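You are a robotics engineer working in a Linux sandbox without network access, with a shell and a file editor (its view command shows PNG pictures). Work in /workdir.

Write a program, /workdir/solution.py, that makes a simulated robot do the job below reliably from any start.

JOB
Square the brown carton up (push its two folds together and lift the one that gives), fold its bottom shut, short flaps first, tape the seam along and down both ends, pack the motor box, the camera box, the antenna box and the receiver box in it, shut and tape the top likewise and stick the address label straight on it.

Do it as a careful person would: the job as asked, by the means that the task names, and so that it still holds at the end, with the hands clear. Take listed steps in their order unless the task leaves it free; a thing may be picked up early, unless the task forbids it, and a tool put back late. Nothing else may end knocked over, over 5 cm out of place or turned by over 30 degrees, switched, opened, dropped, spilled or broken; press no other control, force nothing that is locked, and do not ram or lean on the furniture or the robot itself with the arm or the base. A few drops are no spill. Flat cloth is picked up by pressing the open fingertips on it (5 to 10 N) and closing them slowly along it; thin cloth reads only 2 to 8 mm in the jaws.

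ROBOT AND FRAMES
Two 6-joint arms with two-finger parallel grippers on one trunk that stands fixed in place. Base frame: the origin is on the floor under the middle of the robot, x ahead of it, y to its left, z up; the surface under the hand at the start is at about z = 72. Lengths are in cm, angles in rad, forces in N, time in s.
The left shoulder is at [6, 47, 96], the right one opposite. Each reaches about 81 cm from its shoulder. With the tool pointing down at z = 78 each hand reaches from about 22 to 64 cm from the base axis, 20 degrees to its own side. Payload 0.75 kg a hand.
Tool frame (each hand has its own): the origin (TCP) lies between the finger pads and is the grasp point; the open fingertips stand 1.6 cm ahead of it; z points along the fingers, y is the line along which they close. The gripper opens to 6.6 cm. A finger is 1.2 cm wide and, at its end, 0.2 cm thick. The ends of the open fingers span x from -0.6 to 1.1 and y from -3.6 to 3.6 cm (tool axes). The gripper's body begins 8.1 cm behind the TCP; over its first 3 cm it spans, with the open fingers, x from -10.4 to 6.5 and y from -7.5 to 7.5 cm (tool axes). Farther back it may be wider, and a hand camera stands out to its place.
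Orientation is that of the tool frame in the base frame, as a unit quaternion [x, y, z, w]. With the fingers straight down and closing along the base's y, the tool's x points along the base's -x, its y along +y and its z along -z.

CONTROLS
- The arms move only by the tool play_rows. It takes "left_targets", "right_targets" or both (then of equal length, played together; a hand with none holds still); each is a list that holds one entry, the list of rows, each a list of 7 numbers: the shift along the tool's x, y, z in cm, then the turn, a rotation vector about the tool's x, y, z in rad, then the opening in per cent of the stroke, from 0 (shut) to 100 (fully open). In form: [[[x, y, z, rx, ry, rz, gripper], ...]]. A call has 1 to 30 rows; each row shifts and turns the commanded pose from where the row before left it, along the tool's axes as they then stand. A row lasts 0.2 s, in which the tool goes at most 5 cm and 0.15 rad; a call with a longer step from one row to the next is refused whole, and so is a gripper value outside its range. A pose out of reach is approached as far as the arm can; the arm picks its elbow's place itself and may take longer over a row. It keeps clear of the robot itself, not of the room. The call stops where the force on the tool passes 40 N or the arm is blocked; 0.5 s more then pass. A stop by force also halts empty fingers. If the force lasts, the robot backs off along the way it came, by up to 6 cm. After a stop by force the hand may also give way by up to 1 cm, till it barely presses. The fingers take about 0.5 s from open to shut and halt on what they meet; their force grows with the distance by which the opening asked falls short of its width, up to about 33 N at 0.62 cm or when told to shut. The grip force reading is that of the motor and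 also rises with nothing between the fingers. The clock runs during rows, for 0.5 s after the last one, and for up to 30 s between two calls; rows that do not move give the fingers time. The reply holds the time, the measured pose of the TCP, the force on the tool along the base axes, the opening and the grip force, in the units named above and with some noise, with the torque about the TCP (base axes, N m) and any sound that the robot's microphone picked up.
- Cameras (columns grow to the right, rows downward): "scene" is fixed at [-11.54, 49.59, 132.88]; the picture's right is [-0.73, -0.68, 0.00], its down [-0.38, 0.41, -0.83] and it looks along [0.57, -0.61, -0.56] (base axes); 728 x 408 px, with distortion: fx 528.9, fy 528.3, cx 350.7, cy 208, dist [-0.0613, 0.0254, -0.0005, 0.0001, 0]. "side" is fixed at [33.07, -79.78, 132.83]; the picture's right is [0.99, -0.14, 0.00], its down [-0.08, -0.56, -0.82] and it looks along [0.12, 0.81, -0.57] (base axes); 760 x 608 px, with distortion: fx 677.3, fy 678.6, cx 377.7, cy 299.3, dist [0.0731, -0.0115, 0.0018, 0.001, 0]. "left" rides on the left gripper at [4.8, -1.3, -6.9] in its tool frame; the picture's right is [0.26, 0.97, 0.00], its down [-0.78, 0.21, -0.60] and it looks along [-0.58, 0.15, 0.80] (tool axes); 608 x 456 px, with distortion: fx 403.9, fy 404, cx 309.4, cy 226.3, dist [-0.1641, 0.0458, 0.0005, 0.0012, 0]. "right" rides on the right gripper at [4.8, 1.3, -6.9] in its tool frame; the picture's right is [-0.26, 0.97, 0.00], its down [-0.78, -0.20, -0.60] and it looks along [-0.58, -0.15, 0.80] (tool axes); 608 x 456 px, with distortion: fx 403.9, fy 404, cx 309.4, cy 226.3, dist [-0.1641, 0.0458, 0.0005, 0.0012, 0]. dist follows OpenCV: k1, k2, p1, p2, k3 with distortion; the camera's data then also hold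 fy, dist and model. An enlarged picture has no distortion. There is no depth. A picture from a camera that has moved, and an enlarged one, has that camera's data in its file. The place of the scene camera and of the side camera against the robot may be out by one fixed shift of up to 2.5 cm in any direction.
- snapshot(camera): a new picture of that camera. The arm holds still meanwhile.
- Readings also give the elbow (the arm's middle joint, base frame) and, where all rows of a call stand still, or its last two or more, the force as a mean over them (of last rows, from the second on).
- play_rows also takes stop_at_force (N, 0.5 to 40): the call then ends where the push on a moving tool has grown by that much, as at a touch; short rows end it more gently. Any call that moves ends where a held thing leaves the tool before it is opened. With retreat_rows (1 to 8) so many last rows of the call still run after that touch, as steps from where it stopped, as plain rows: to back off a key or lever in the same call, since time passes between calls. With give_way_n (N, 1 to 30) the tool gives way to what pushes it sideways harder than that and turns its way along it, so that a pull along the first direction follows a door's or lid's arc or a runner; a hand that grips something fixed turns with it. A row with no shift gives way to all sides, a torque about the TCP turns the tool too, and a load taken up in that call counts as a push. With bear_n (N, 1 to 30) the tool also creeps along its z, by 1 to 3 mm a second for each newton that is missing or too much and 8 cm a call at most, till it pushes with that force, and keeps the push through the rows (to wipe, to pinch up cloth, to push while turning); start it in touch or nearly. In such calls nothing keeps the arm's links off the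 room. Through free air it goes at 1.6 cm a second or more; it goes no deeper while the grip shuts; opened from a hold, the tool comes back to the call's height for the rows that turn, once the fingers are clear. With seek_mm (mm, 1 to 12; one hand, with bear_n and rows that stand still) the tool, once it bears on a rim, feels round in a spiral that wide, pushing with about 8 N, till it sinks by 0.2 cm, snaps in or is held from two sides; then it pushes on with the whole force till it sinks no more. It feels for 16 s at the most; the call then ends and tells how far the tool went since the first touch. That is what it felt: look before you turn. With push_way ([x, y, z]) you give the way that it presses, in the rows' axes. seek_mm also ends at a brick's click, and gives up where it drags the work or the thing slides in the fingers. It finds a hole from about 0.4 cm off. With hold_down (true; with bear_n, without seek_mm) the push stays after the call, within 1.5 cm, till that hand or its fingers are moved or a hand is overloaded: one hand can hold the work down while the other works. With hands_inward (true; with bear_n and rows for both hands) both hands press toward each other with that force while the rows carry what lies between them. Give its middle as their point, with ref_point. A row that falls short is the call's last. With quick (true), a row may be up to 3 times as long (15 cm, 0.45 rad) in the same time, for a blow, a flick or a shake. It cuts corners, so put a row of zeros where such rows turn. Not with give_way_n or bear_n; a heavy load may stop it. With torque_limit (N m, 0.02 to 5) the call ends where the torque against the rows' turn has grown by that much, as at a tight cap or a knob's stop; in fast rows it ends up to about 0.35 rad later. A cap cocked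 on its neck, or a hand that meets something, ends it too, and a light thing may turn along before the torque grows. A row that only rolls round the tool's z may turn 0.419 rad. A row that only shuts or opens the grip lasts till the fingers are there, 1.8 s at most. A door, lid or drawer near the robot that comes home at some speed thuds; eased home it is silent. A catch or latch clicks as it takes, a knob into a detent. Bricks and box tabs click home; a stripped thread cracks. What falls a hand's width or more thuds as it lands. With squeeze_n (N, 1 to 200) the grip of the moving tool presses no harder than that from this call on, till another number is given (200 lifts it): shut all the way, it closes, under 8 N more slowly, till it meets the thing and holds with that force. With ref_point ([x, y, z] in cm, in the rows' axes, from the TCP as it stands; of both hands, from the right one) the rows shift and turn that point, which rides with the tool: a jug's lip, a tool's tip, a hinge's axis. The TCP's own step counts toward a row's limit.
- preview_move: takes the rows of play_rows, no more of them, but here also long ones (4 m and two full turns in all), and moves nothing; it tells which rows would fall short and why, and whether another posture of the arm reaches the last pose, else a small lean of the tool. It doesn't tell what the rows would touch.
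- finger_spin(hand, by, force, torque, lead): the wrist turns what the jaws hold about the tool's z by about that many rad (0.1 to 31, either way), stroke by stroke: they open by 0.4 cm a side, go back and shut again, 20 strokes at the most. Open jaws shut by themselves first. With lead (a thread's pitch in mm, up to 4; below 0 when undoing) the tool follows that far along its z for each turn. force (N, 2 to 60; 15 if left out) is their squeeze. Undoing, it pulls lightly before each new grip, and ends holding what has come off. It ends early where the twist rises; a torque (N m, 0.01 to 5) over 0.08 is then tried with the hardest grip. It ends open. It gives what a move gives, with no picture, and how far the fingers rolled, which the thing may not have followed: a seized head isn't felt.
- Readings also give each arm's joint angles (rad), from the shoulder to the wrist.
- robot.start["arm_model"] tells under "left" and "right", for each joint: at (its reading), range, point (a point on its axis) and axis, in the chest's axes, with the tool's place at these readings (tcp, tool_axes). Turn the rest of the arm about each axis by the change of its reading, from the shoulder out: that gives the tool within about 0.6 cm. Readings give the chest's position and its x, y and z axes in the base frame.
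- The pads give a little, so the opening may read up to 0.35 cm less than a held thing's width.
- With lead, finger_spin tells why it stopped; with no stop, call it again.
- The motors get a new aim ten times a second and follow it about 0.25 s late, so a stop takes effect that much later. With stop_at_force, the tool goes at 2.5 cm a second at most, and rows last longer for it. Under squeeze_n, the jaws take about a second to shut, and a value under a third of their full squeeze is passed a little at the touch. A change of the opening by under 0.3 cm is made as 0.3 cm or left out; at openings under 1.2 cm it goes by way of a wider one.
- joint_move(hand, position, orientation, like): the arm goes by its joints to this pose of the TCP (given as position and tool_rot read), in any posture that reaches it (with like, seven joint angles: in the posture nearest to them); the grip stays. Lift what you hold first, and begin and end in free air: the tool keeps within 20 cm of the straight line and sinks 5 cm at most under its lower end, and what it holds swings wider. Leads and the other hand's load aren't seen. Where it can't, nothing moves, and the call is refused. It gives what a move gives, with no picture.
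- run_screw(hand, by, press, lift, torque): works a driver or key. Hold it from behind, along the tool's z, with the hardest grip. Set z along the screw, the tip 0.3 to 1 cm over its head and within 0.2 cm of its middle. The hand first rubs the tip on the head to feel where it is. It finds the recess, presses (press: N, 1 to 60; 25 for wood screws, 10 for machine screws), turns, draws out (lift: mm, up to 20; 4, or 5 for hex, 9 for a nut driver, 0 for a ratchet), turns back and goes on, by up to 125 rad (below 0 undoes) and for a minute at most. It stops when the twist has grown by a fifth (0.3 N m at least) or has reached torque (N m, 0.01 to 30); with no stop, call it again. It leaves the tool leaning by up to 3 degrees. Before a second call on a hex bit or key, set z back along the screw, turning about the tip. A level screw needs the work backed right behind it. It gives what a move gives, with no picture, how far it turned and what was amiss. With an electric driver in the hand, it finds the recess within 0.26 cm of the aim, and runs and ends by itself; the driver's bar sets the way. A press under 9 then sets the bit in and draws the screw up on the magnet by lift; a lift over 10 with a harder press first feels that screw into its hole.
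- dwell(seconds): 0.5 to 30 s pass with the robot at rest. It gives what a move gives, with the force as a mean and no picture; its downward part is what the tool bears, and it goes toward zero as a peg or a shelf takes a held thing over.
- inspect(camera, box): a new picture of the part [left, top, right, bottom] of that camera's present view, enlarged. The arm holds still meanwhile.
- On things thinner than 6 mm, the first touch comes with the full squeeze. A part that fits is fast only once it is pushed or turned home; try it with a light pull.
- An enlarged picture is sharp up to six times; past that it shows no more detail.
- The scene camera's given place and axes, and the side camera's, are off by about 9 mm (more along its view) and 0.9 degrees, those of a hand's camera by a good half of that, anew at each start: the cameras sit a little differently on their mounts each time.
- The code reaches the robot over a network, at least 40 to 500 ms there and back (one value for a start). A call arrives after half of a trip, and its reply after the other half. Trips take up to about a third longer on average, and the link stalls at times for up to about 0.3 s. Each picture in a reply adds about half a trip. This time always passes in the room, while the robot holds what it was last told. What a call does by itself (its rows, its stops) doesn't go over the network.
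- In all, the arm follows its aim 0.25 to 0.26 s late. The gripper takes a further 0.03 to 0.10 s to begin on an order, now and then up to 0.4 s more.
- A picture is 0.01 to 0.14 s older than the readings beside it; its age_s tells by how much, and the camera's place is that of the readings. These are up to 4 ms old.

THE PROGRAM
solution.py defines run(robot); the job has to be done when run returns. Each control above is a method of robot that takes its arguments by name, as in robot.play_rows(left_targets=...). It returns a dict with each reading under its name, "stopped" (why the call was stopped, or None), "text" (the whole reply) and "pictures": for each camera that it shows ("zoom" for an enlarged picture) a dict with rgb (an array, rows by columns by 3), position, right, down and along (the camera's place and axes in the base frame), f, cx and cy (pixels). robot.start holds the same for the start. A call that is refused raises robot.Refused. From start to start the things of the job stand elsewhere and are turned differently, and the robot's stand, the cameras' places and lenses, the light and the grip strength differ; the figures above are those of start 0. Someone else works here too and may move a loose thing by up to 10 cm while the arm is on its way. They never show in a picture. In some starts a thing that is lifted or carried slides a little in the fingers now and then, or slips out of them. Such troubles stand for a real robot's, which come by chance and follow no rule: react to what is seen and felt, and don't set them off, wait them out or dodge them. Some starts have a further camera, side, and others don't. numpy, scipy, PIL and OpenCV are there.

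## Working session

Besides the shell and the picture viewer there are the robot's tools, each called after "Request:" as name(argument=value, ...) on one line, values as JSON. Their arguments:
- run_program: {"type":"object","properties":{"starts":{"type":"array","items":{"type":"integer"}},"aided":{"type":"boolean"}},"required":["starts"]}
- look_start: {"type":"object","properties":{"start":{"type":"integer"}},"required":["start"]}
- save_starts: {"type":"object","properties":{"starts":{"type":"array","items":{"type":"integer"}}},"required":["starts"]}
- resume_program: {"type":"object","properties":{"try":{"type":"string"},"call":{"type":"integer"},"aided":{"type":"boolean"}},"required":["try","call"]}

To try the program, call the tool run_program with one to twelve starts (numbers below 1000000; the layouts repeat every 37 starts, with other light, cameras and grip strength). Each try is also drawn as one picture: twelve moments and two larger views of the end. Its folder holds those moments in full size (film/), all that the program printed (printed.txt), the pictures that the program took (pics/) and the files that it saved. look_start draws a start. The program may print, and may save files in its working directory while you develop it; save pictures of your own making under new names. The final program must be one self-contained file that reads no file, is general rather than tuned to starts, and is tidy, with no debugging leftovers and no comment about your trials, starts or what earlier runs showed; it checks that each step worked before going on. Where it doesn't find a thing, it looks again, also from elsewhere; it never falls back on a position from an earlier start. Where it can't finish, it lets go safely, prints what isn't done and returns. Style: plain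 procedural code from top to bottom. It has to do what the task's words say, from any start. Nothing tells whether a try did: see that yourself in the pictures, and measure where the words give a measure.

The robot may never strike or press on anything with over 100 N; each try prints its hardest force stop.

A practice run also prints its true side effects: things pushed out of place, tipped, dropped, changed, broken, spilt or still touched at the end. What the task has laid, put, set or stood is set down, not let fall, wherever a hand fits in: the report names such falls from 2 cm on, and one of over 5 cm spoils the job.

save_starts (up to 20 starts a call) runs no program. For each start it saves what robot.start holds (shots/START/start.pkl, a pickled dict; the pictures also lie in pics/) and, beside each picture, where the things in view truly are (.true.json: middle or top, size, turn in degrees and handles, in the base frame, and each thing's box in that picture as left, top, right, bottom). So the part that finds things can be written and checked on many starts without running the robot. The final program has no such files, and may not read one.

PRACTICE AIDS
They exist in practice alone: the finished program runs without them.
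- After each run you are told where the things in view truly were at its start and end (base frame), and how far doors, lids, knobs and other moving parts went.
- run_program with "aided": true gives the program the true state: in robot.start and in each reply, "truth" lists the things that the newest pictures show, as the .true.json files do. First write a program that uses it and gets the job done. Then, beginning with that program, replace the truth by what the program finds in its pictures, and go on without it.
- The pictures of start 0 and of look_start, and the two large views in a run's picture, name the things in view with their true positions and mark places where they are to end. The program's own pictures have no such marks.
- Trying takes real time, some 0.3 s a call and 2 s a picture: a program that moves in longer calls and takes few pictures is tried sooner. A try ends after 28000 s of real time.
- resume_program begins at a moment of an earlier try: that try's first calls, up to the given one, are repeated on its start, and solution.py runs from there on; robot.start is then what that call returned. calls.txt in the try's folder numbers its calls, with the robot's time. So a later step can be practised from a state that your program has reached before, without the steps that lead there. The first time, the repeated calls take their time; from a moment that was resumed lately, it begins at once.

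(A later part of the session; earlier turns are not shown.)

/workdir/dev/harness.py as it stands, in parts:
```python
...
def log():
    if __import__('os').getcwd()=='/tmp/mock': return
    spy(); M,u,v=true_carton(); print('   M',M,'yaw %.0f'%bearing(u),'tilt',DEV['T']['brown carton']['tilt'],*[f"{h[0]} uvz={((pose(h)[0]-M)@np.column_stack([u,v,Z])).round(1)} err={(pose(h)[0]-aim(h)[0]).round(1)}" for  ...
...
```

Request:
run_program(starts=[0,1,2,3,5,6], aided=true)

```text
start 0: the program ran to its end; ended at 1544 s after 821 calls; force stops 0; side effects: none; picture: runs/105_start0/film.png
truly, at the start (base frame, cm): brown carton middle [44.3, -10.8, 72.2], turned -108.0 degrees; motor box middle [37.4, 23.9, 74.0], turned 157.0 degrees; brown carton inside top [40.1, -9.4, 79.8], turned -108.0 degrees; camera box middle [31.3, 6.9, 73.8], turned 117.0 degrees; antenna box middle [46.6, 22.0, 73.4], turned -79.0 degrees; receiver box middle [41.0, 9.2, 73.2], turned 88.0 degrees; address label middle [56.1, 13.2, 79.5], turned -66.0 degrees; label feeder middle [59.6, 14.8, 75.7], turned -66.0 degrees; brown carton left bottom flap middle [37.3, -4.9, 72.8], turned to 0.0 degrees (shut 90.0, open 0.0); brown carton back bottom flap middle [31.3, -22.4, 73.1], turned to 0.0 degrees (shut 90.0, open 0.0); brown carton front bottom flap middle [35.9, -8.1, 72.2], turned to 0.0 degrees (shut 90.0, open 0.0); brown carton back wall middle [39.8, -25.1, 73.1], turned to 178.0 degrees (shut 90.0, open 0.0); brown carton right bottom flap middle [30.6, -25.8, 72.4], turned to -0.0 degrees (shut 90.0, open 0.0); brown carton left wall middle [45.4, -7.5, 72.8], turned to 2.0 degrees (shut 90.0, open 0.0); brown carton right wall middle [38.7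, -28.4, 72.4], turned to 2.0 degrees (shut 90.0, open 0.0); brown carton back top flap middle [48.2, -27.8, 73.1], turned to 0.0 degrees (shut 90.0, open 0.0)
truly, at the end (base frame, cm): brown carton middle [48.2, -10.7, 77.2], turned -95.0 degrees; motor box middle [44.7, -9.0, 74.5], turned -101.0 degrees; brown carton inside top [40.6, -9.9, 72.8], turned -95.0 degrees; camera box middle [37.5, -7.4, 74.4], turned 86.0 degrees; antenna box middle [44.1, -16.5, 74.1], turned -100.0 degrees; receiver box middle [37.6, -14.8, 73.9], turned 86.0 degrees; address label middle [37.5, -9.1, 82.5], turned 172.0 degrees; brown carton right top flap middle [39.8, -17.3, 81.7], turned to 93.2 degrees (shut 90.0, open 0.0); brown carton right wall middle [39.5, -21.1, 77.2], turned to 89.3 degrees (shut 90.0, open 0.0); red tape gun middle [51.5, -49.9, 74.9], turned -6.0 degrees; brown carton back top flap middle [36.7, -9.7, 82.3], turned to 90.5 degrees (shut 90.0, open 0.0); brown carton front top flap middle [44.4, -10.3, 82.3], turned to 90.5 degrees (shut 90.0, open 0.0); brown carton right bottom flap middle [39.8, -17.3, 72.5], turned to 89.7 degrees (shut 90.0, open 0.0); brown carton back wall middle [32.9, -9.4, 77.2], turned to 90.7 degrees (shut 90.0, open 0.0)
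truly, parts that move: brown carton left bottom flap turns from 90 (shut) to 0 (open) degrees: 0 at the start, 0 to 172 on the way, 89.7 at the end; brown carton back bottom flap turns from 90 (shut) to 0 (open) degrees: 0 at the start, 0 to 90.8 on the way, 90 at the end; brown carton front bottom flap turns from 90 (shut) to 0 (open) degrees: 0 at the start, -2.7 to 90.6 on the way, 90 at the end; brown carton back wall turns from 90 (shut) to 0 (open) degrees: 178 at the start, 80.5 to 178 on the way, 90.7 at the end; brown carton right bottom flap turns from 90 (shut) to 0 (open) degrees: -0 at the start, -0 to 172 on the way, 89.7 at the end; brown carton left wall turns from 90 (shut) to 0 (open) degrees: 2 at the start, 2 to 99.5 on the way, 89.3 at the end; brown carton right wall turns from 90 (shut) to 0 (open) degrees: 2 at the start, 2 to 99.5 on the way, 89.3 at the end; brown carton back top flap turns from 90 (shut) to 0 (open) degrees: 0 at the start, -83.8 to 90.7 on the way, 90.5 at the end
END travel1 t 1543.5 calls 821 real 2805 
 fold_flaps1@249 : the flaps do not stay folded 
 tape_half2@413 run_tape>measure_gun: the tape gun does not hang as it should 
 pack_box1@506 take_box>go>move: a straight move leaves the arm's reach

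start 1: the program ran to its end; ended at 653 s after 336 calls; force stops 0; side effects: ct motor is still touched; ct camera is still touched; ct antenna is still touched; ct receiver is still touched; picture: runs/105_start1/film.png
truly, at the start (base frame, cm): brown carton middle [46.5, -6.5, 72.2], turned -90.0 degrees; motor box middle [34.1, 19.4, 74.0], turned 47.0 degrees; brown carton inside top [42.0, -6.5, 79.8], turned -90.0 degrees; camera box middle [34.8, 11.1, 73.8], turned 24.0 degrees; antenna box middle [46.1, 22.4, 73.4], turned 35.0 degrees; receiver box middle [49.9, 8.8, 73.2], turned -102.0 degrees; address label middle [56.8, 22.0, 79.5], turned -90.0 degrees; brown carton front bottom flap middle [37.6, -6.5, 72.2], turned to 0.0 degrees (shut 90.0, open 0.0); brown carton left bottom flap middle [38.0, -3.0, 72.8], turned to 0.0 degrees (shut 90.0, open 0.0); brown carton back bottom flap middle [37.6, -21.5, 73.1], turned to 0.0 degrees (shut 90.0, open 0.0); brown carton left wall middle [46.5, -3.0, 72.8], turned to 2.0 degrees (shut 90.0, open 0.0); brown carton right bottom flap middle [38.0, -25.0, 72.4], turned to -0.0 degrees (shut 90.0, open 0.0); brown carton back wall middle [46.5, -21.5, 73.1], turned to 178.0 degrees (shut 90.0, open 0.0); brown carton right wall middle [46.5, -25.0, 72.4], turned to 2.0 degrees (shut 90.0, open 0.0); brown carton left top flap middle [55.0, -3.0, 72.8], turned to 0.0 degrees (shut 90.0, open 0.0); brown carton front top flap middle [55.4, -6.5, 72.2], turned to 0.0 degrees (shut 90.0, open 0.0)
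truly, at the end (base frame, cm): brown carton middle [31.4, -9.3, 84.6], turned -91.0 degrees; motor box middle [13.6, 5.0, 85.3], turned 1.0 degrees; brown carton inside top [39.0, -9.5, 89.1], turned -91.0 degrees; camera box middle [13.5, -4.6, 85.1], turned 1.0 degrees; antenna box middle [3.7, 5.0, 84.7], turned -180.0 degrees; receiver box middle [3.5, -4.6, 84.5], turned -180.0 degrees; address label middle [56.8, 22.0, 79.5], turned -90.0 degrees; brown carton left bottom flap middle [39.0, -2.4, 88.9], turned to 95.9 degrees (shut 90.0, open 0.0); red tape gun middle [49.8, -47.4, 74.9], turned 5.0 degrees; brown carton front bottom flap middle [34.4, -9.4, 92.0], turned to 53.5 degrees (shut 90.0, open 0.0); brown carton left wall middle [39.2, 1.4, 84.6], turned to 87.7 degrees (shut 90.0, open 0.0); brown carton back bottom flap middle [43.6, -10.1, 92.0], turned to 53.5 degrees (shut 90.0, open 0.0); brown carton back wall middle [46.7, -10.2, 84.6], turned to 92.3 degrees (shut 90.0, open 0.0); power lead middle [40.0, -69.2, 72.3]; power lead middle [46.8, -69.2, 72.3]; brown carton right bottom flap middle [39.0, -17.2, 88.9], turned to 96.1 degrees (shut 90.0, open 0.0)
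truly, parts that move: brown carton front bottom flap turns from 90 (shut) to 0 (open) degrees: 0 at the start, 0 to 90.7 on the way, 53.5 at the end; brown carton left bottom flap turns from 90 (shut) to 0 (open) degrees: 0 at the start, 0 to 172 on the way, 95.9 at the end; brown carton back bottom flap turns from 90 (shut) to 0 (open) degrees: 0 at the start, 0 to 90.7 on the way, 53.5 at the end; brown carton left wall turns from 90 (shut) to 0 (open) degrees: 2 at the start, 2 to 99.1 on the way, 87.7 at the end; brown carton right bottom flap turns from 90 (shut) to 0 (open) degrees: -0 at the start, -0 to 172 on the way, 96.1 at the end; brown carton back wall turns from 90 (shut) to 0 (open) degrees: 178 at the start, 80.9 to 178 on the way, 92.3 at the end; brown carton right wall turns from 90 (shut) to 0 (open) degrees: 2 at the start, 2 to 99.1 on the way, 87.7 at the end; brown carton left top flap turns from 90 (shut) to 0 (open) degrees: 0 at the start, 0 to 0 on the way, -0 at the end
END tape_half1 t 653.2 calls 336 real 636 
 tape_half1@196 run_tape>measure_gun: the tape gun does not hang as it should 
 tape_half1@228 run_tape>measure_gun: the tape gun does not hang as it should 
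 tape_half1@293 locate: the tape is not to be seen 
 tape_half1@326 run_tape>move: a straight move leaves the arm's reach

start 2: the program ran to its end; ended at 1258 s after 638 calls; force stops 0; side effects: none; picture: runs/105_start2/film.png
truly, at the start (base frame, cm): brown carton middle [41.5, -11.5, 72.2], turned -90.0 degrees; motor box middle [30.5, 19.5, 74.0], turned -86.0 degrees; brown carton inside top [37.0, -11.5, 79.8], turned -90.0 degrees; camera box middle [28.0, 12.7, 73.8], turned 6.0 degrees; antenna box middle [42.2, 23.3, 73.4], turned 20.0 degrees; receiver box middle [47.1, 4.9, 73.2], turned 104.0 degrees; address label middle [51.8, 17.0, 79.5], turned -90.0 degrees; brown carton left wall middle [41.5, -8.0, 72.8], turned to 2.0 degrees (shut 90.0, open 0.0); brown carton left bottom flap middle [33.0, -8.0, 72.8], turned to 0.0 degrees (shut 90.0, open 0.0); brown carton front bottom flap middle [32.6, -11.5, 72.2], turned to 0.0 degrees (shut 90.0, open 0.0); brown carton left top flap middle [50.0, -8.0, 72.8], turned to 0.0 degrees (shut 90.0, open 0.0); brown carton front top flap middle [50.4, -11.5, 72.2], turned to 0.0 degrees (shut 90.0, open 0.0); label feeder middle [55.6, 17.0, 75.7], turned -90.0 degrees; brown carton back wall middle [41.5, -26.5, 73.1], turned to 178.0 degrees (shut 90.0, open 0.0); brown carton back bottom flap middle [32.6, -26.5, 73.1], turned to 0.0 degrees (shut 90.0, open 0.0); brown carton back top flap middle [50.4, -26.5, 73.1], turned to 0.0 degrees (shut 90.0, open 0.0)
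truly, at the end (base frame, cm): brown carton middle [29.3, -9.7, 77.2], turned 95.0 degrees; motor box middle [33.3, -10.6, 74.5], turned 1.0 degrees; brown carton inside top [36.9, -9.1, 72.8], turned 95.0 degrees; camera box middle [40.5, -10.3, 74.4], turned 96.0 degrees; antenna box middle [33.0, -3.1, 74.1], turned 93.0 degrees; receiver box middle [39.3, -3.7, 73.9], turned -87.0 degrees; address label middle [51.8, 17.0, 79.5], turned -90.0 degrees; brown carton right top flap middle [36.4, -1.7, 81.7], turned to 92.8 degrees (shut 90.0, open 0.0); red tape gun middle [45.1, -52.2, 74.9], turned 5.0 degrees; brown carton right wall middle [36.0, 2.1, 77.2], turned to 89.3 degrees (shut 90.0, open 0.0); brown carton back top flap middle [40.8, -8.6, 82.3], turned to 90.5 degrees (shut 90.0, open 0.0); brown carton front top flap middle [33.1, -9.4, 82.3], turned to 90.5 degrees (shut 90.0, open 0.0); brown carton back wall middle [44.6, -8.3, 77.2], turned to 90.7 degrees (shut 90.0, open 0.0); power lead middle [35.0, -74.2, 72.3]; power lead middle [41.8, -74.2, 72.3]; brown carton left top flap middle [37.5, -16.4, 81.6], turned to 94.5 degrees (shut 90.0, open 0.0)
truly, parts that move: brown carton left wall turns from 90 (shut) to 0 (open) degrees: 2 at the start, 2 to 115.2 on the way, 89.4 at the end; brown carton left bottom flap turns from 90 (shut) to 0 (open) degrees: 0 at the start, 0 to 172 on the way, 89.7 at the end; brown carton front bottom flap turns from 90 (shut) to 0 (open) degrees: 0 at the start, -0.5 to 90.6 on the way, 90 at the end; brown carton left top flap turns from 90 (shut) to 0 (open) degrees: 0 at the start, 0 to 172 on the way, 94.5 at the end; brown carton front top flap turns from 90 (shut) to 0 (open) degrees: 0 at the start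, -77.3 to 90.6 on the way, 90.5 at the end; brown carton back wall turns from 90 (shut) to 0 (open) degrees: 178 at the start, 64.8 to 178 on the way, 90.7 at the end; brown carton back bottom flap turns from 90 (shut) to 0 (open) degrees: 0 at the start, 0 to 90.8 on the way, 90 at the end; brown carton back top flap turns from 90 (shut) to 0 (open) degrees: 0 at the start, -82.5 to 90.5 on the way, 90.5 at the end
END tape_half3 t 1258.0 calls 638 real 1114 
 tape_half3@475 run_tape>move: a straight move leaves the arm's reach 
 tape_half3@542 locate: the tape is not to be seen 
 tape_half3@603 locate: the tape is not to be seen 
 tape_half3@628 run_tape>move: a straight move leaves the arm's reach

start 3: the program ran to its end; ended at 124 s after 77 calls; force stops 0; side effects: ct antenna is still touched; ct receiver is still touched; picture: runs/105_start3/film.png
truly, at the start (base frame, cm): brown carton middle [35.5, -13.5, 72.2], turned -95.0 degrees; motor box middle [30.8, 10.7, 74.0], turned 15.0 degrees; brown carton inside top [31.1, -13.1, 79.8], turned -95.0 degrees; camera box middle [51.9, 1.7, 73.8], turned -99.0 degrees; antenna box middle [41.3, 14.1, 73.4], turned 163.0 degrees; receiver box middle [42.1, 3.7, 73.2], turned 32.0 degrees; address label middle [53.4, 19.4, 79.5], turned -91.0 degrees; label feeder middle [57.2, 19.3, 75.7], turned -91.0 degrees; brown carton left wall middle [35.8, -10.0, 72.8], turned to 2.0 degrees (shut 90.0, open 0.0); brown carton left bottom flap middle [27.4, -9.2, 72.8], turned to 0.0 degrees (shut 90.0, open 0.0); brown carton front bottom flap middle [26.7, -12.7, 72.2], turned to 0.0 degrees (shut 90.0, open 0.0); brown carton back wall middle [34.2, -28.4, 73.1], turned to 178.0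 degrees (shut 90.0, open 0.0); brown carton back bottom flap middle [25.4, -27.6, 73.1], turned to 0.0 degrees (shut 90.0, open 0.0); brown carton left top flap middle [44.3, -10.7, 72.8], turned to 0.0 degrees (shut 90.0, open 0.0); brown carton front top flap middle [44.4, -14.2, 72.2], turned to 0.0 degrees (shut 90.0, open 0.0); brown carton back top flap middle [43.1, -29.2, 73.1], turned to 0.0 degrees (shut 90.0, open 0.0)
truly, at the end (base frame, cm): brown carton middle [35.5, -13.5, 72.2], turned -95.0 degrees; motor box middle [30.8, 10.7, 74.0], turned 15.0 degrees; brown carton inside top [31.1, -13.1, 79.8], turned -95.0 degrees; camera box middle [51.9, 1.7, 73.8], turned -99.0 degrees; antenna box middle [3.5, 4.5, 84.7], turned -178.0 degrees; receiver box middle [3.7, -5.1, 84.5], turned 1.0 degrees; address label middle [53.4, 19.4, 79.5], turned -91.0 degrees; brown carton left top flap middle [44.3, -10.7, 72.8], turned to 0.0 degrees (shut 90.0, open 0.0); brown carton left wall middle [35.8, -10.0, 72.8], turned to 2.0 degrees (shut 90.0, open 0.0); brown carton front top flap middle [44.4, -14.2, 72.2], turned to 0.0 degrees (shut 90.0, open 0.0); brown carton left bottom flap middle [27.4, -9.2, 72.8], turned to 0.0 degrees (shut 90.0, open 0.0); brown carton front bottom flap middle [26.7, -12.7, 72.2], turned to 0.0 degrees (shut 90.0, open 0.0); label feeder middle [57.2, 19.3, 75.7], turned -91.0 degrees; brown carton back top flap middle [43.1, -29.2, 73.1], turned to 0.0 degrees (shut 90.0, open 0.0); brown carton back wall middle [34.2, -28.4, 73.1], turned to 178.0 degrees (shut 90.0, open 0.0); brown carton back bottom flap middle [25.4, -27.6, 73.1], turned to 0.0 degrees (shut 90.0, open 0.0)
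truly, parts that move: brown carton left wall turns from 90 (shut) to 0 (open) degrees: 2 at the start, 2 to 2 on the way, 2 at the end; brown carton left bottom flap turns from 90 (shut) to 0 (open) degrees: 0 at the start, 0 to 0 on the way, 0 at the end; brown carton front bottom flap turns from 90 (shut) to 0 (open) degrees: 0 at the start, 0 to 0 on the way, 0 at the end; brown carton back wall turns from 90 (shut) to 0 (open) degrees: 178 at the start, 178 to 178 on the way, 178 at the end; brown carton back bottom flap turns from 90 (shut) to 0 (open) degrees: 0 at the start, 0 to 0 on the way, 0 at the end; brown carton left top flap turns from 90 (shut) to 0 (open) degrees: 0 at the start, 0 to 0 on the way, 0 at the end; brown carton front top flap turns from 90 (shut) to 0 (open) degrees: 0 at the start, 0 to 0 on the way, 0 at the end; brown carton back top flap turns from 90 (shut) to 0 (open) degrees: 0 at the start, 0 to 0 on the way, 0 at the end
END park_box3 t 124.4 calls 77 real 127 
 park_box3@55 take_box>reach>travel: no free way for the arms 
 park_box3@61 take_box>reach>travel: no free way for the arms 
 park_box3@67 take_box>reach>travel: no free way for the arms 
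 park_box3@73 take_box>reach>travel: no free way for the arms

start 5: the program ran to its end; ended at 660 s after 303 calls; force stops 0; side effects: ct motor is still touched; ct camera is still touched; ct antenna is still touched; ct receiver is still touched; picture: runs/105_start5/film.png
truly, at the start (base frame, cm): motor box middle [30.5, 15.8, 74.0], turned 39.0 degrees; brown carton inside top [45.1, -13.2, 79.8], turned -109.0 degrees; camera box middle [29.2, -1.0, 73.8], turned 134.0 degrees; antenna box middle [36.1, 7.7, 73.4], turned 168.0 degrees; receiver box middle [49.4, 8.2, 73.2], turned -25.0 degrees; address label middle [60.1, 8.6, 79.5], turned -108.0 degrees; brown carton back bottom flap middle [35.9, -25.9, 73.1], turned to 0.0 degrees (shut 90.0, open 0.0); brown carton back wall middle [44.3, -28.8, 73.1], turned to 178.0 degrees (shut 90.0, open 0.0); brown carton right bottom flap middle [35.2, -29.3, 72.4], turned to -0.0 degrees (shut 90.0, open 0.0); brown carton front bottom flap middle [40.9, -11.7, 72.2], turned to 0.0 degrees (shut 90.0, open 0.0); brown carton left bottom flap middle [42.4, -8.5, 72.8], turned to 0.0 degrees (shut 90.0, open 0.0); brown carton back top flap middle [52.7, -31.8, 73.1], turned to 0.0 degrees (shut 90.0, open 0.0); brown carton left wall middle [50.5, -11.4, 72.8], turned to 2.0 degrees (shut 90.0, open 0.0); brown carton front top flap middle [57.7, -17.6, 72.2], turned to 0.0 degrees (shut 90.0, open 0.0); brown carton left top flap middle [58.5, -14.2, 72.8], turned to 0.0 degrees (shut 90.0, open 0.0); carton leaflet middle [76.5, -29.9, 85.3], turned -91.0 degrees
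truly, at the end (base frame, cm): brown carton middle [29.7, -9.7, 84.6], turned -94.0 degrees; motor box middle [13.2, 4.9, 85.3], turned -1.0 degrees; brown carton inside top [37.4, -10.1, 89.1], turned -94.0 degrees; camera box middle [13.3, -4.9, 85.1], turned 180.0 degrees; antenna box middle [3.6, 4.7, 84.7], turned -180.0 degrees; receiver box middle [3.0, -4.8, 84.5], turned 0.0 degrees; address label middle [60.1, 8.6, 79.5], turned -108.0 degrees; brown carton left bottom flap middle [37.7, -3.0, 89.1], turned to 94.1 degrees (shut 90.0, open 0.0); red tape gun middle [49.5, -60.5, 74.9], turned -12.0 degrees; brown carton left wall middle [38.1, 0.8, 84.6], turned to 87.8 degrees (shut 90.0, open 0.0); brown carton front bottom flap middle [32.8, -9.9, 92.0], turned to 53.4 degrees (shut 90.0, open 0.0); brown carton back bottom flap middle [42.0, -11.0, 92.0], turned to 53.0 degrees (shut 90.0, open 0.0); power lead middle [41.8, -79.2, 72.3]; brown carton back wall middle [45.0, -11.2, 84.6], turned to 92.2 degrees (shut 90.0, open 0.0); power lead middle [35.0, -79.2, 72.3]; brown carton right bottom flap middle [37.0, -17.8, 89.1], turned to 93.8 degrees (shut 90.0, open 0.0)
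truly, parts that move: brown carton back bottom flap turns from 90 (shut) to 0 (open) degrees: 0 at the start, 0 to 90.4 on the way, 53 at the end; brown carton back wall turns from 90 (shut) to 0 (open) degrees: 178 at the start, 80.1 to 178 on the way, 92.2 at the end; brown carton right bottom flap turns from 90 (shut) to 0 (open) degrees: -0 at the start, -0 to 172 on the way, 93.8 at the end; brown carton front bottom flap turns from 90 (shut) to 0 (open) degrees: 0 at the start, -0.1 to 90.5 on the way, 53.4 at the end; brown carton left bottom flap turns from 90 (shut) to 0 (open) degrees: 0 at the start, 0 to 172 on the way, 94.1 at the end; brown carton back top flap turns from 90 (shut) to 0 (open) degrees: 0 at the start, 0 to 4 on the way, 1 at the end; brown carton left wall turns from 90 (shut) to 0 (open) degrees: 2 at the start, 2 to 99.9 on the way, 87.8 at the end; brown carton front top flap turns from 90 (shut) to 0 (open) degrees: 0 at the start, -0.4 to 1.7 on the way, 1.7 at the end
END tape_half1 t 659.3 calls 303 real 566 
 tape_half1@204 run_tape>move: a straight move leaves the arm's reach 
 tape_half1@233 run_tape>move: a straight move leaves the arm's reach 
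 tape_half1@264 run_tape>move: a straight move leaves the arm's reach 
 tape_half1@293 run_tape>move: a straight move leaves the arm's reach

start 6: the program ran to its end; ended at 1580 s after 770 calls; force stops 0; side effects: ct motor is still touched; ct camera is still touched; ct antenna is still touched; ct receiver is still touched; picture: runs/105_start6/film.png
truly, at the start (base frame, cm): brown carton middle [40.4, -7.2, 72.2], turned -54.0 degrees; motor box middle [33.6, 22.9, 74.0], turned -8.0 degrees; brown carton inside top [36.8, -9.8, 79.8], turned -54.0 degrees; camera box middle [36.2, 12.9, 73.8], turned 126.0 degrees; antenna box middle [47.3, 23.4, 73.4], turned -162.0 degrees; receiver box middle [51.4, 13.0, 73.2], turned -38.0 degrees; address label middle [61.7, 19.1, 79.5], turned -112.0 degrees; brown carton left bottom flap middle [31.5, -9.3, 72.8], turned to 0.0 degrees (shut 90.0, open 0.0); brown carton front bottom flap middle [33.2, -12.4, 72.2], turned to 0.0 degrees (shut 90.0, open 0.0); brown carton left wall middle [38.4, -4.3, 72.8], turned to 2.0 degrees (shut 90.0, open 0.0); brown carton back bottom flap middle [42.0, -24.5, 73.1], turned to 0.0 degrees (shut 90.0, open 0.0); brown carton back wall middle [49.2, -19.3, 73.1], turned to 178.0 degrees (shut 90.0, open 0.0); brown carton left top flap middle [45.2, 0.6, 72.8], turned to 0.0 degrees (shut 90.0, open 0.0); brown carton front top flap middle [47.6, -2.0, 72.2], turned to 0.0 degrees (shut 90.0, open 0.0); brown carton right bottom flap middle [44.4, -27.1, 72.4], turned to -0.0 degrees (shut 90.0, open 0.0); brown carton right wall middle [51.3, -22.2, 72.4], turned to 2.0 degrees (shut 90.0, open 0.0)
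truly, at the end (base frame, cm): brown carton middle [31.7, 4.0, 84.6], turned -158.0 degrees; motor box middle [13.4, 4.7, 85.3], turned -90.0 degrees; brown carton inside top [34.5, -3.1, 89.1], turned -158.0 degrees; camera box middle [13.6, -4.9, 85.1], turned -1.0 degrees; antenna box middle [3.8, 4.8, 84.7], turned -180.0 degrees; receiver box middle [4.0, -4.9, 84.5], turned 179.0 degrees; address label middle [61.7, 19.1, 79.5], turned -112.0 degrees; brown carton back bottom flap middle [37.8, -9.9, 93.5], turned to 1.8 degrees (shut 90.0, open 0.0); brown carton front bottom flap middle [32.8, 1.2, 92.0], turned to 53.6 degrees (shut 90.0, open 0.0); brown carton left bottom flap middle [41.7, -0.4, 88.9], turned to 96.1 degrees (shut 90.0, open 0.0); brown carton right bottom flap middle [27.9, -5.6, 89.0], turned to 95.3 degrees (shut 90.0, open 0.0); brown carton left wall middle [45.2, 1.1, 84.6], turned to 92.0 degrees (shut 90.0, open 0.0); brown carton back wall middle [37.9, -10.0, 84.6], turned to 88.0 degrees (shut 90.0, open 0.0); brown carton right wall middle [24.4, -7.2, 84.6], turned to 92.0 degrees (shut 90.0, open 0.0); brown carton left top flap middle [45.1, 1.1, 76.2], turned to 0.2 degrees (shut 90.0, open 0.0); brown carton back top flap middle [37.9, -10.0, 75.8], turned to 0.1 degrees (shut 90.0, open 0.0)
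truly, parts that move: brown carton left bottom flap turns from 90 (shut) to 0 (open) degrees: 0 at the start, 0 to 172 on the way, 96.1 at the end; brown carton front bottom flap turns from 90 (shut) to 0 (open) degrees: 0 at the start, 0 to 91.3 on the way, 53.6 at the end; brown carton left wall turns from 90 (shut) to 0 (open) degrees: 2 at the start, 2 to 100.9 on the way, 92 at the end; brown carton back bottom flap turns from 90 (shut) to 0 (open) degrees: 0 at the start, 0 to 13.6 on the way, 1.8 at the end; brown carton back wall turns from 90 (shut) to 0 (open) degrees: 178 at the start, 79.1 to 178 on the way, 88 at the end; brown carton left top flap turns from 90 (shut) to 0 (open) degrees: 0 at the start, 0 to 0.2 on the way, 0.2 at the end; brown carton front top flap turns from 90 (shut) to 0 (open) degrees: 0 at the start, -0.2 to 1.2 on the way, 0.6 at the end; brown carton right bottom flap turns from 90 (shut) to 0 (open) degrees: -0 at the start, -0 to 172 on the way, 95.3 at the end
END fold_flaps1 t 1579.9 calls 770 real 1377 
 park_box2@41 take_box: the camera box is no longer where it was 
 fold_flaps1@270 : the flaps do not stay folded 
 fold_flaps1@406 : the flaps do not stay folded 
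 fold_flaps1@560 : the flaps do not stay folded 
 fold_flaps1@766 : the flaps do not stay folded
```

```bash
cd /workdir && cat > dev/lg <<'E'
#!/bin/bash
# lg RUN [from [to]] : compact log
f=$(ls -d /workdir/runs/$1*)/log.txt
awk -v a="${2:-CHECKPOINT}" -v b="${3:-NEVERMATCH}" '$0~a&&!on{on=1} on&&$0~b{exit} on' $f | grep -v "^   at t=" | sed -E 's/^ +//; s/ +/ /g; s/ cpu [0-9.]+//' | cut -c1-${W:-170}
E
chmod +x dev/lg; dev/lg 105_start0 | grep -v "roller\|contrast\|heard" | head -150
```

```text
CHECKPOINT look_round1 call 0 t=0.0 real=0
29.2 label err [-0.5 0.9] yaw 1.4 q=0.88 
29.2 gun err [0.3 0.7] yaw 0.9 q=0.84 (old)
29.2 flat carton err [-0. 0.7] yaw 0.8 q=0.96 
29.2 motor box err [-0.7 0.7] yaw 2.3 q=0.62 
29.2 camera box err [-0.3 0.3] yaw 0.8 q=0.71 
29.2 antenna box err [-0.5 0.8] yaw 1.3 q=0.75 
29.2 receiver box err [-0.4 0.6] yaw 0.9 q=0.72 
CHECKPOINT park_box1 call 24 t=29.2 real=65
48.4 antenna box err [-0.4 0.6] yaw 1.3 q=0.78 
54.2 antenna box err [-0.6 0.6] yaw 1.5 q=0.79 
CHECKPOINT park_box2 call 38 t=69.7 real=90
73.0 camera box err [-0.4 0.4] yaw 1.4 q=0.70 
79.6 camera box err [-0.4 0.4] yaw 1.1 q=0.78 
CHECKPOINT park_box3 call 52 t=93.9 real=109
96.0 receiver box err [-0.4 0.8] yaw 1.5 q=0.77 
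100.2 receiver box err [-0.4 0.6] yaw 0.6 q=0.80 
CHECKPOINT park_box4 call 66 t=115.4 real=127
118.7 motor box err [-0.6 0.6] yaw -0.5 q=0.72 
122.4 motor box err [-0.6 0.7] yaw 1.1 q=0.69 
CHECKPOINT open_up1 call 80 t=136.7 real=144
140.2 flat carton err [0.2 0.8] yaw 0.5 q=0.97 
153.3 flat carton err [-0.1 0.7] yaw 0.9 q=0.97 
carton [39.2, -7.3, 72.2] -86.0 0 Bb~0 Fb=0.1 Lb=0.3 Rb=0
CHECKPOINT square_up1 call 108 t=182.2 real=184
185.7 carton x 39.1 y -6.5 yaw -85.2 S27 err [-0.1 0.6 -0.1] yaw 0.8 q=0.95
212.7 carton x 39.4 y -6.7 yaw -83.6 S80 err [-0.2 0.4 -0. ] yaw 1.4 q=0.96
228.6 carton x 39.3 y -6.6 yaw -83.2 S85 err [-0.2 0.7 -0. ] yaw 1.8 q=0.96
243.7 carton x 39.1 y -6.5 yaw -83.2 S88 err [-0.3 0.8 -0. ] yaw 1.8 q=0.96
carton [39.4, -7.3, 72.2] -85.0 0 Bb=0 Fb~0.2 Lb=0.2 Rb=0
CHECKPOINT stand_up1 call 137 t=243.7 real=242
carton [31.2, -9.4, 84.6] -91.0 90 Bb=0 Fb=0.2 Lb=0.2 Rb=0
CHECKPOINT fold_flaps1 call 144 t=264.9 real=259
267.8 carton x 38.7 y -9.0 yaw -89.6 N0 R0 F0 L0 err [-0.2 0.3 0.1] yaw 1.4 q=0.95
293.6 carton x 38.9 y -9.2 yaw -89.8 N0 R95 F0 L95 err [-0.1 -0. 0.1] yaw 1.2 q=0.92
327.1 carton x 43.4 y -10.4 yaw -104.0 N2 R95 F50 L95 err [-0.3 0.6 0.1] yaw 1.0 q=0.92
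tw eased plan 90.0 true-plan -3.0 hands-aim -0.1 span -0.4 mid err [-0.1 0.3 -0.1] mid [38.9 -8.7 87.6] true [23.9 -8.8 84.6]
345.6 carton x 38.9 y -8.7 yaw -92.3 N2 R95 F50 L95 err [-0.3 0.8 0.1] yaw 0.7 q=0.94
383.4 carton x 44.7 y -8.7 yaw -91.3 N2 R95 F50 L95 err [-0.3 0.2 0.1] yaw 1.7 q=0.91
tw eased plan 90.0 true-plan -3.0 hands-aim -0.6 span -0.3 mid err [ 0. 0.1 -0.4] mid [39. -8.9 87.3] true [23.8 -8.8 84.6]
402.6 carton x 38.8 y -8.7 yaw -92.3 N2 R95 F50 L95 err [-0.3 0.8 0.1] yaw 0.7 q=0.94
439.1 carton x 44.7 y -8.8 yaw -91.3 N2 R95 F50 L95 err [-0.3 0.2 0.1] yaw 1.7 q=0.91
tw eased plan 90.0 true-plan -3.0 hands-aim -0.3 span -0.4 mid err [-0.1 0.1 -0.2] mid [38.9 -8.9 87.4] true [23.8 -8.9 84.6]
458.8 carton x 38.7 y -8.8 yaw -92.0 N2 R95 F50 L95 err [-0.3 0.7 0.1] yaw 1.0 q=0.94
TROUBLE 491.8 call 249 fold_flaps:1556 the flaps do not stay folded
fold flaps: the flaps do not stay folded
500.9 carton x 44.6 y -9.0 yaw -90.8 N2 R95 F50 L95 err [-0.2 0.1 0.1] yaw 1.2 q=0.91
tw eased plan 90.0 true-plan -3.0 hands-aim -0.8 span -0.4 mid err [ 0. 0. -0.2] mid [39. -9. 87.4] true [23.9 -8.9 84.6]
520.1 carton x 38.8 y -8.8 yaw -92.0 N2 R95 F50 L95 err [-0.3 0.8 0.1] yaw 1.0 q=0.94
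556.3 carton x 44.6 y -8.8 yaw -90.8 N2 R95 F50 L95 err [-0.3 0.2 0.1] yaw 1.2 q=0.91
tw eased plan 90.0 true-plan -3.0 hands-aim -0.6 span -0.2 mid err [-0.1 0. -0.4] mid [38.9 -9. 87.2] true [23.7 -8.8 84.6]
575.5 carton x 38.7 y -8.8 yaw -92.0 N2 R95 F50 L95 err [-0.2 0.7 0.1] yaw 1.0 q=0.94
613.0 carton x 40.0 y -9.1 yaw -91.2 N50 R95 F56 L95 err [-0.1 0.3 0.1] yaw 0.8 q=0.92
carton [32.5, -9.2, 84.6] -92.0 90 Bb=53.3 Fb=51 Lb=93.6 Rb=94.5
CHECKPOINT tape_half1 call 311 t=613.0 real=565
615.0 carton x 40.1 y -9.1 yaw -91.0 N50 R95 F56 L95 err [-0.1 0.2 0.1] yaw 1.0 q=0.92
626.8 gun err [0.2 0.8] yaw 0.1 q=0.76 (old)
629.1 gun err [0.4 0.8] yaw 1.0 q=0.47 
hung [-12.43 -0.08] 0.8644488532806804
slide (np.float64(-12.432861328125), np.float64(-0.28659920793200716))
carton [32.5, -9.3, 84.6] -92.0 90 Bb=90.5 Fb=90.6 Lb=97.3 Rb=94.4
CHECKPOINT tape_half2 call 362 t=698.4 real=657
702.6 carton x 39.9 y -9.3 yaw -271.8 N90 R95 F90 L95 err [-0.2 0.3 0.1] yaw 0.2 q=0.89
tw eased plan 192.6 true-plan -1.6 hands-aim -0.2 span 0.3 mid err [0.1 0.1 0. ] mid [39.1 -8.9 87.7] true [ 42.1 -24.3 84.6]
735.7 carton x 39.2 y -8.5 yaw -166.9 N90 R95 F72 L95 err [0.4 0.9 0.1] yaw 2.1 q=0.90
tw eased plan 90.0 true-plan -5.0 hands-aim -0.2 span 0.6 mid err [ 0.2 -0.2 0. ] mid [39.2 -9.2 87.7] true [ 55.6 -11.4 84.7]
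761.1 carton x 40.2 y -9.4 yaw -94.4 N90 R95 F90 L95 err [-0.1 0.8 0.1] yaw 1.6 q=0.91
778.4 gun err [0.3 0.7] yaw 0.7 q=0.70 (old)
780.8 gun err [0.3 0.7] yaw 1.0 q=0.49 
hung [-9.94 1.83] 0.489931393193413
TROUBLE 799.4 call 413 tape_half:1711 > run_tape:1672 > measure_gun:1638 the tape gun does not hang as it should
tape half: the tape gun does not hang as it should
824.0 carton x 40.0 y -9.5 yaw -95.0 N90 R95 F90 L95 err [-0.2 0.5 0.1] yaw -0.0 q=0.90
835.5 gun err [0.4 0.6] yaw 1.1 q=0.73 (old)
837.8 gun err [0.4 0.7] yaw 1.1 q=0.48 
hung [-10.5 0.5] 0.5399348497772624
slide (np.float64(-10.5), np.float64(-0.19117099991959036))
carton [48.1, -10.8, 84.6] 84.0 90 Bb=90.7 Fb=90.6 Lb=96 Rb=97.8
CHECKPOINT turn_over1 call 474 t=907.8 real=871
912.2 carton x 40.2 y -9.5 yaw -95.0 err [-0.3 0.6 0.1] yaw 1.0 q=0.90
carton [30.2, -9.5, 77.2] 89.0 90 Bt=-0.7 Ft=1.2 Lt=1.5 Rt=1.2
CHECKPOINT pack_box1 call 486 t=937.1 real=899
941.3 carton x 37.6 y -9.1 yaw -90.3 N0 R0 F0 L0 err [-0.2 0.4 0. ] yaw 0.7 q=0.93
965.2 carton NOT FOUND x 37.6 y -9.1 yaw -87.4 N-38 R0 F-38 L-6 err [-0. 0.4 0. ] yaw 1.6 q=0.95
969.4 carton x 37.9 y -9.3 yaw -87.3 N-38 R0 F-44 L-6 err [0.2 0.2 0. ] yaw 1.7 q=0.94
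973.6 motor box err [-0.3 0.4] yaw 1.5 q=0.78 
977.4 motor box err [-0.4 0.2] yaw 0.7 q=0.81 
TROUBLE 977.4 call 506 pack_box:1770 > take_box:1087 > go:417 > move:412 a straight move leaves the arm's reach
pack box: a straight move leaves the arm's reach
988.4 carton NOT FOUND x 37.5 y -9.3 yaw -87.2 N-38 R0 F-44 L-12 err [-0.1 0.2 0. ] yaw 1.8 q=0.94
992.6 carton x 37.9 y -9.0 yaw -87.8 N-38 R0 F-50 L0 err [0.3 0.6 0. ] yaw 1.2 q=0.95
996.9 motor box err [-0.2 0.4] yaw 1.0 q=0.78 
1001.0 motor box err [-0.4 0.4] yaw -0.3 q=0.82 
in carton 0.7077170730619848 6307
carton [30.0, -9.9, 77.2] 91.0 90 Bt=-45.4 Ft=-37.8 Lt=1.4 Rt=1.2
CHECKPOINT pack_box2 call 534 t=1021.2 real=973
1024.7 carton x 37.6 y -9.2 yaw -87.6 N-38 R0 F-38 L-6 err [-0. 0.4 0. ] yaw 1.4 q=0.95
1029.1 camera box err [-0.2 0.4] yaw 1.4 q=0.78 
1032.1 camera box err [-0.1 0.4] yaw -0.1 q=0.79 
in carton 0.6493737406320701 5745
carton [29.9, -9.9, 77.2] 91.0 90 Bt=-45.4 Ft=-37.7 Lt=1.4 Rt=1.2
CHECKPOINT pack_box3 call 558 t=1055.0 real=1000
1058.5 carton x 37.6 y -9.0 yaw -87.5 N-38 R-6 F-38 L-6 err [0.1 0.6 0. ] yaw 1.5 q=0.94
1062.8 antenna box err [-0.3 0.3] yaw 0.6 q=0.76 
1065.7 antenna box err [-0.2 0.2] yaw -0.1 q=0.80 
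in carton 0.5563819325705762 4294
carton [29.9, -9.9, 77.2] 91.0 90 Bt=-45.4 Ft=-37.7 Lt=1.4 Rt=1.2
CHECKPOINT pack_box4 call 582 t=1088.8 real=1025
1093.6 carton x 37.6 y -9.1 yaw -87.9 N-38 R0 F-38 L-6 err [0. 0.5 0. ] yaw 1.1 q=0.95
1097.9 receiver box err [-0.2 0.3] yaw 0.6 q=0.80 
1101.8 receiver box err [-0.1 0.2] yaw 1.0 q=0.80 
in carton 0.6063706765963337 5079
carton [29.9, -9.9, 77.2] 91.0 90 Bt=-45.4 Ft=-37.7 Lt=1.4 Rt=1.2
CHECKPOINT fold_flaps2 call 604 t=1123.3 real=1050
1128.8 carton x 37.6 y -9.1 yaw -87.4 N-38 R0 F-38 L-6 err [0.1 0.5 0. ] yaw 1.6 q=0.95
1155.0 carton x 37.6 y -8.6 yaw -87.8 N-38 R95 F-38 L95 err [0. 0.4 0. ] yaw 0.2 q=0.90
1189.4 carton x 38.1 y -8.3 yaw -88.3 N50 R95 F56 L95 err [0. 0.4 0. ] yaw 1.7 q=0.89
carton [30.5, -9.0, 77.2] 90.0 90 Bt=53 Ft=51.3 Lt=96.1 Rt=87.6
CHECKPOINT tape_half3 call 632 t=1189.4 real=1101
1191.6 carton x 38.1 y -8.2 yaw -89.0 N50 R95 F56 L95 err [-0. 0.7 0. ] yaw 1.0 q=0.89
1203.4 gun err [0.3 0.7] yaw 0.9 q=0.72 (old)
1205.7 gun err [0.3 0.7] yaw 0.7 q=0.48 
hung [-8.75 0.09] 0.6776698481300057
slide (np.float64(-8.746126556396483), np.float64(-0.22534400984389621))
carton [30.5, -9.0, 77.2] 90.0 90 Bt=90.6 Ft=90.7 Lt=96.8 Rt=94.9
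CHECKPOINT tape_half4 call 684 t=1275.4 real=1178
1279.0 carton x 37.8 y -8.3 yaw -268.6 N90 R95 F90 L95 err [-0.4 0.5 0. ] yaw 1.4 q=0.87
tw eased plan 192.6 true-plan -0.6 hands-aim 1.0 span -0.1 mid err [ 0.3 0.2 -0. ] mid [39.3 -8.8 80.2] true [39.5 -9.3 77.2]
1311.0 carton x 39.1 y -8.7 yaw -166.6 N90 R95 F90 L95 err [-0.2 0.7 0. ] yaw 1.4 q=0.88
tw eased plan 90.0 true-plan -5.0 hands-aim 0.2 span 0.4 mid err [ 0.4 -0.1 0.1] mid [39.4 -9.1 80.4] true [40.4 -9.7 77.2]
1336.4 carton x 40.3 y -9.1 yaw -94.4 N90 R95 F90 L95 err [0. 0.8 0. ] yaw 0.6 q=0.88
1352.5 gun err [0.5 0.7] yaw 1.9 q=0.72 (old)
1354.7 gun err [0.3 0.7] yaw 1.8 q=0.49 
hung [-9.68 -0.25] 0.8085232916561554
slide (np.float64(-9.67584228515625), np.float64(-0.6028502166151958))
carton [48.1, -10.6, 77.2] -96.0 90 Bt=90.7 Ft=90.6 Lt=96 Rt=95.9
CHECKPOINT stick_label1 call 763 t=1422.9 real=1295
1427.2 carton x 40.2 y -9.7 yaw -95.3 err [-0.3 0.2 0. ] yaw 0.7 q=0.87
1430.9 label err [-0.5 0.7] yaw 2.5 q=0.92 
pinch (2.01, 13, -1, 25, -20, -1)
label taken [-22.6 9.4 10.6] askew -60 tilt 21 [86.3, 89.3] left tip [-21.4 6.3 11.9] M [40.5 -9.8 77.2] 
1456.6 carton x 40.4 y -9.0 yaw -95.9 err [-0.1 0.8 0. ] yaw 0.1 q=0.90
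label down [-0.6 -3.2 6.2] askew -3 tilt 8 [82.4, 84.3] left tip [-4.3 -3.6 6.7] M [ 40.5 -10. 77.2] 
laid [0.39 0.2 0. ] -1.3176829734252067 0.8499165292303991
label pressed [-0.6 -3.1 6.1] askew -3 tilt 7 [82.4, 84.1] left tip [-4.3 -3.5 6.6] M [ 40.6 -10. 77.2] 
label free [-0.7 -3.1 5.3] askew -3 tilt 1 [82.4, 82.5] left tip [-13.2 -2. 13.6] M [ 40.6 -10. 77.2] 
1499.9 carton x 40.5 y -9.4 yaw -94.3 err [-0.1 0.8 0. ] yaw 0.7 q=0.85
laid [0.36 0.56 0. ] -2.853400221637969 0.8662808379552114
label end [-0.7 -3.1 5.3] askew -3 tilt 1 [82.4, 82.5] left tip [-21.1 -5. 28.4] M [ 40.6 -10. 77.2] 
1540.3 carton x 40.6 y -9.3 yaw -94.5 err [0. 0.8 0. ] yaw 0.5 q=0.84
```

```bash
cd /workdir && tail -4 runs/105_start0/log.txt; ls -l --time-style=full-iso runs/105_start0/view_07[6-9]* runs/105_start0/view_08* | awk '{print $7,$9}' | cut -c1-8,19-; for s in 1 2 3 5 6; do tail -1 runs/105_start$s/log.txt; ls -l --time-style=full-iso runs/105_start$s/ck_look_round1.pkl runs/105_start$s/ck_end.pkl runs/105_start$s/film.png| awk '{print $7}' | cut -c1-8 | xargs; done; tail -5 runs/105_start0/calls.txt | cut -c1-200
```

```text
   carton [48.2, -10.7, 77.2] -95.0 90 Bt=90.5 Ft=90.5 Lt=96 Rt=93.2
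CHECKPOINT travel1 call 820 t=1540.3 real=2804
   carton [48.2, -10.7, 77.2] -95.0 90 Bt=90.5 Ft=90.5 Lt~96 Rt=93.2
CHECKPOINT end call 821 t=1543.5 real=2805
06:59:45 runs/105_start0/view_0763.pkl
06:59:48 runs/105_start0/view_0765.pkl
06:59:48 runs/105_start0/view_0766.pkl
06:59:50 runs/105_start0/view_0768.pkl
07:00:04 runs/105_start0/view_0779.pkl
07:00:19 runs/105_start0/view_0787.pkl
07:10:48 runs/105_start0/view_0801.pkl
07:11:30 runs/105_start0/view_0802.pkl
07:24:53 runs/105_start0/view_0819.pkl
07:24:54 runs/105_start0/view_0820.pkl
CHECKPOINT end call 336 t=653.2 real=636
06:48:46 06:38:10 00:00:00
CHECKPOINT end call 638 t=1258.0 real=1114
06:56:44 06:38:10 00:00:00
CHECKPOINT end call 77 t=124.4 real=127
06:40:34 06:38:28 00:00:00
CHECKPOINT end call 303 t=659.3 real=566
06:47:54 06:38:29 00:00:00
CHECKPOINT end call 770 t=1579.9 real=1377
07:01:07 06:38:10 00:00:00
817 1535.2 s snapshot
818 1540.3 s play_rows
819 1540.4 s snapshot
820 1540.6 s snapshot
821 1543.5 s play_rows
```

```bash
cd /workdir && for s in 1 2 5; do echo == $s; dev/lg 105_start$s | grep "hung\|slide\|TROUBLE\|contrast\|CHECKPOINT tape\|heard" | cut -c1-130| head -40; done
```

```text
== 1
CHECKPOINT tape_half1 call 176 t=358.2 real=346
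hung [33.62 4.06] 0.3401772589238523
TROUBLE 393.4 call 196 tape_half:1711 > run_tape:1672 > measure_gun:1638 the tape gun does not hang as it should
hung [10.36 -4.29] 0.3162931654188368
TROUBLE 453.3 call 228 tape_half:1711 > run_tape:1672 > measure_gun:1638 the tape gun does not hang as it should
hung [-11.7 -0.96] 0.5488535422775798
slide (np.float64(-11.6953125), np.float64(-0.4376674549205304))
contrast [0.16 0.22]
contrast [0.1 0.08]
contrast [0.07 0.02]
contrast [0.01 0.03]
contrast [0.01 0.09]
contrast [0.01 0.09]
TROUBLE 572.3 call 293 tape_half:1714 > locate:979 the tape is not to be seen
hung [67.91 4.36] 0.5431730888087072
slide (np.float64(67.91184046324678), np.float64(1.8659338187728696))
TROUBLE 629.7 call 326 tape_half:1711 > run_tape:1681 > move:412 a straight move leaves the arm's reach
== 2
CHECKPOINT tape_half1 call 176 t=368.9 real=342
hung [-20.59 0.21] 0.7694572242936601
412.3 heard: rip
slide (np.float64(-20.591445922851562), np.float64(-0.3039272289823166))
413.7 heard: rip
418.2 heard: rip, rip, rip
426.6 heard: rip
429.1 heard: rip
432.5 heard: snap
contrast [0.66 0.66]
contrast [0.63 0.64]
contrast [0.6 0.61]
contrast [0.3 0.3]
CHECKPOINT tape_half2 call 225 t=460.3 real=436
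hung [-16.3 0.03] 0.793609946727509
590.9 heard: rip
slide (np.float64(-16.30111312866211), np.float64(-0.14644428565398313))
596.6 heard: rip, rip, rip
598.7 heard: rip
607.6 heard: rip
610.8 heard: snap
contrast [0.64 0.67]
contrast [0.62 0.64]
contrast [0.6 0.61]
contrast [0.31 0.32]
CHECKPOINT tape_half3 call 452 t=914.6 real=829
hung [-62.87 5.87] 0.6968053237406571
TROUBLE 953.5 call 475 tape_half:1711 > run_tape:1673 > move:412 a straight move leaves the arm's reach
hung [-30.39 3.65] 0.6319614641853932
slide (np.float64(-30.39338785707951), np.float64(-0.0855339434704827))
contrast [0.33 0.31]
contrast [0.06 0.05]
contrast [0.03 0.02]
contrast [0.02 0.03]
contrast [0.01 0.04]
contrast [0.01 0.04]
TROUBLE 1078.7 call 542 tape_half:1714 > locate:979 the tape is not to be seen
hung [-20.74 2.7 ] 0.7428852932849398
1133.3 heard: rip
slide (np.float64(-20.736804199218753), np.float64(-0.644061713068024))
== 5
CHECKPOINT tape_half1 call 181 t=396.5 real=334
hung [-91.35 8.06] 0.6395608757096711
TROUBLE 440.6 call 204 tape_half:1711 > run_tape:1673 > move:412 a straight move leaves the arm's reach
hung [-91.47 8.07] 0.6399827208467256
TROUBLE 504.6 call 233 tape_half:1711 > run_tape:1673 > move:412 a straight move leaves the arm's reach
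hung [-88.18 8.29] 0.6175986364428439
TROUBLE 570.6 call 264 tape_half:1711 > run_tape:1673 > move:412 a straight move leaves the arm's reach
hung [-91.12 8.08] 0.6633105246774301
TROUBLE 634.4 call 293 tape_half:1711 > run_tape:1673 > move:412 a straight move leaves the arm's reach
```

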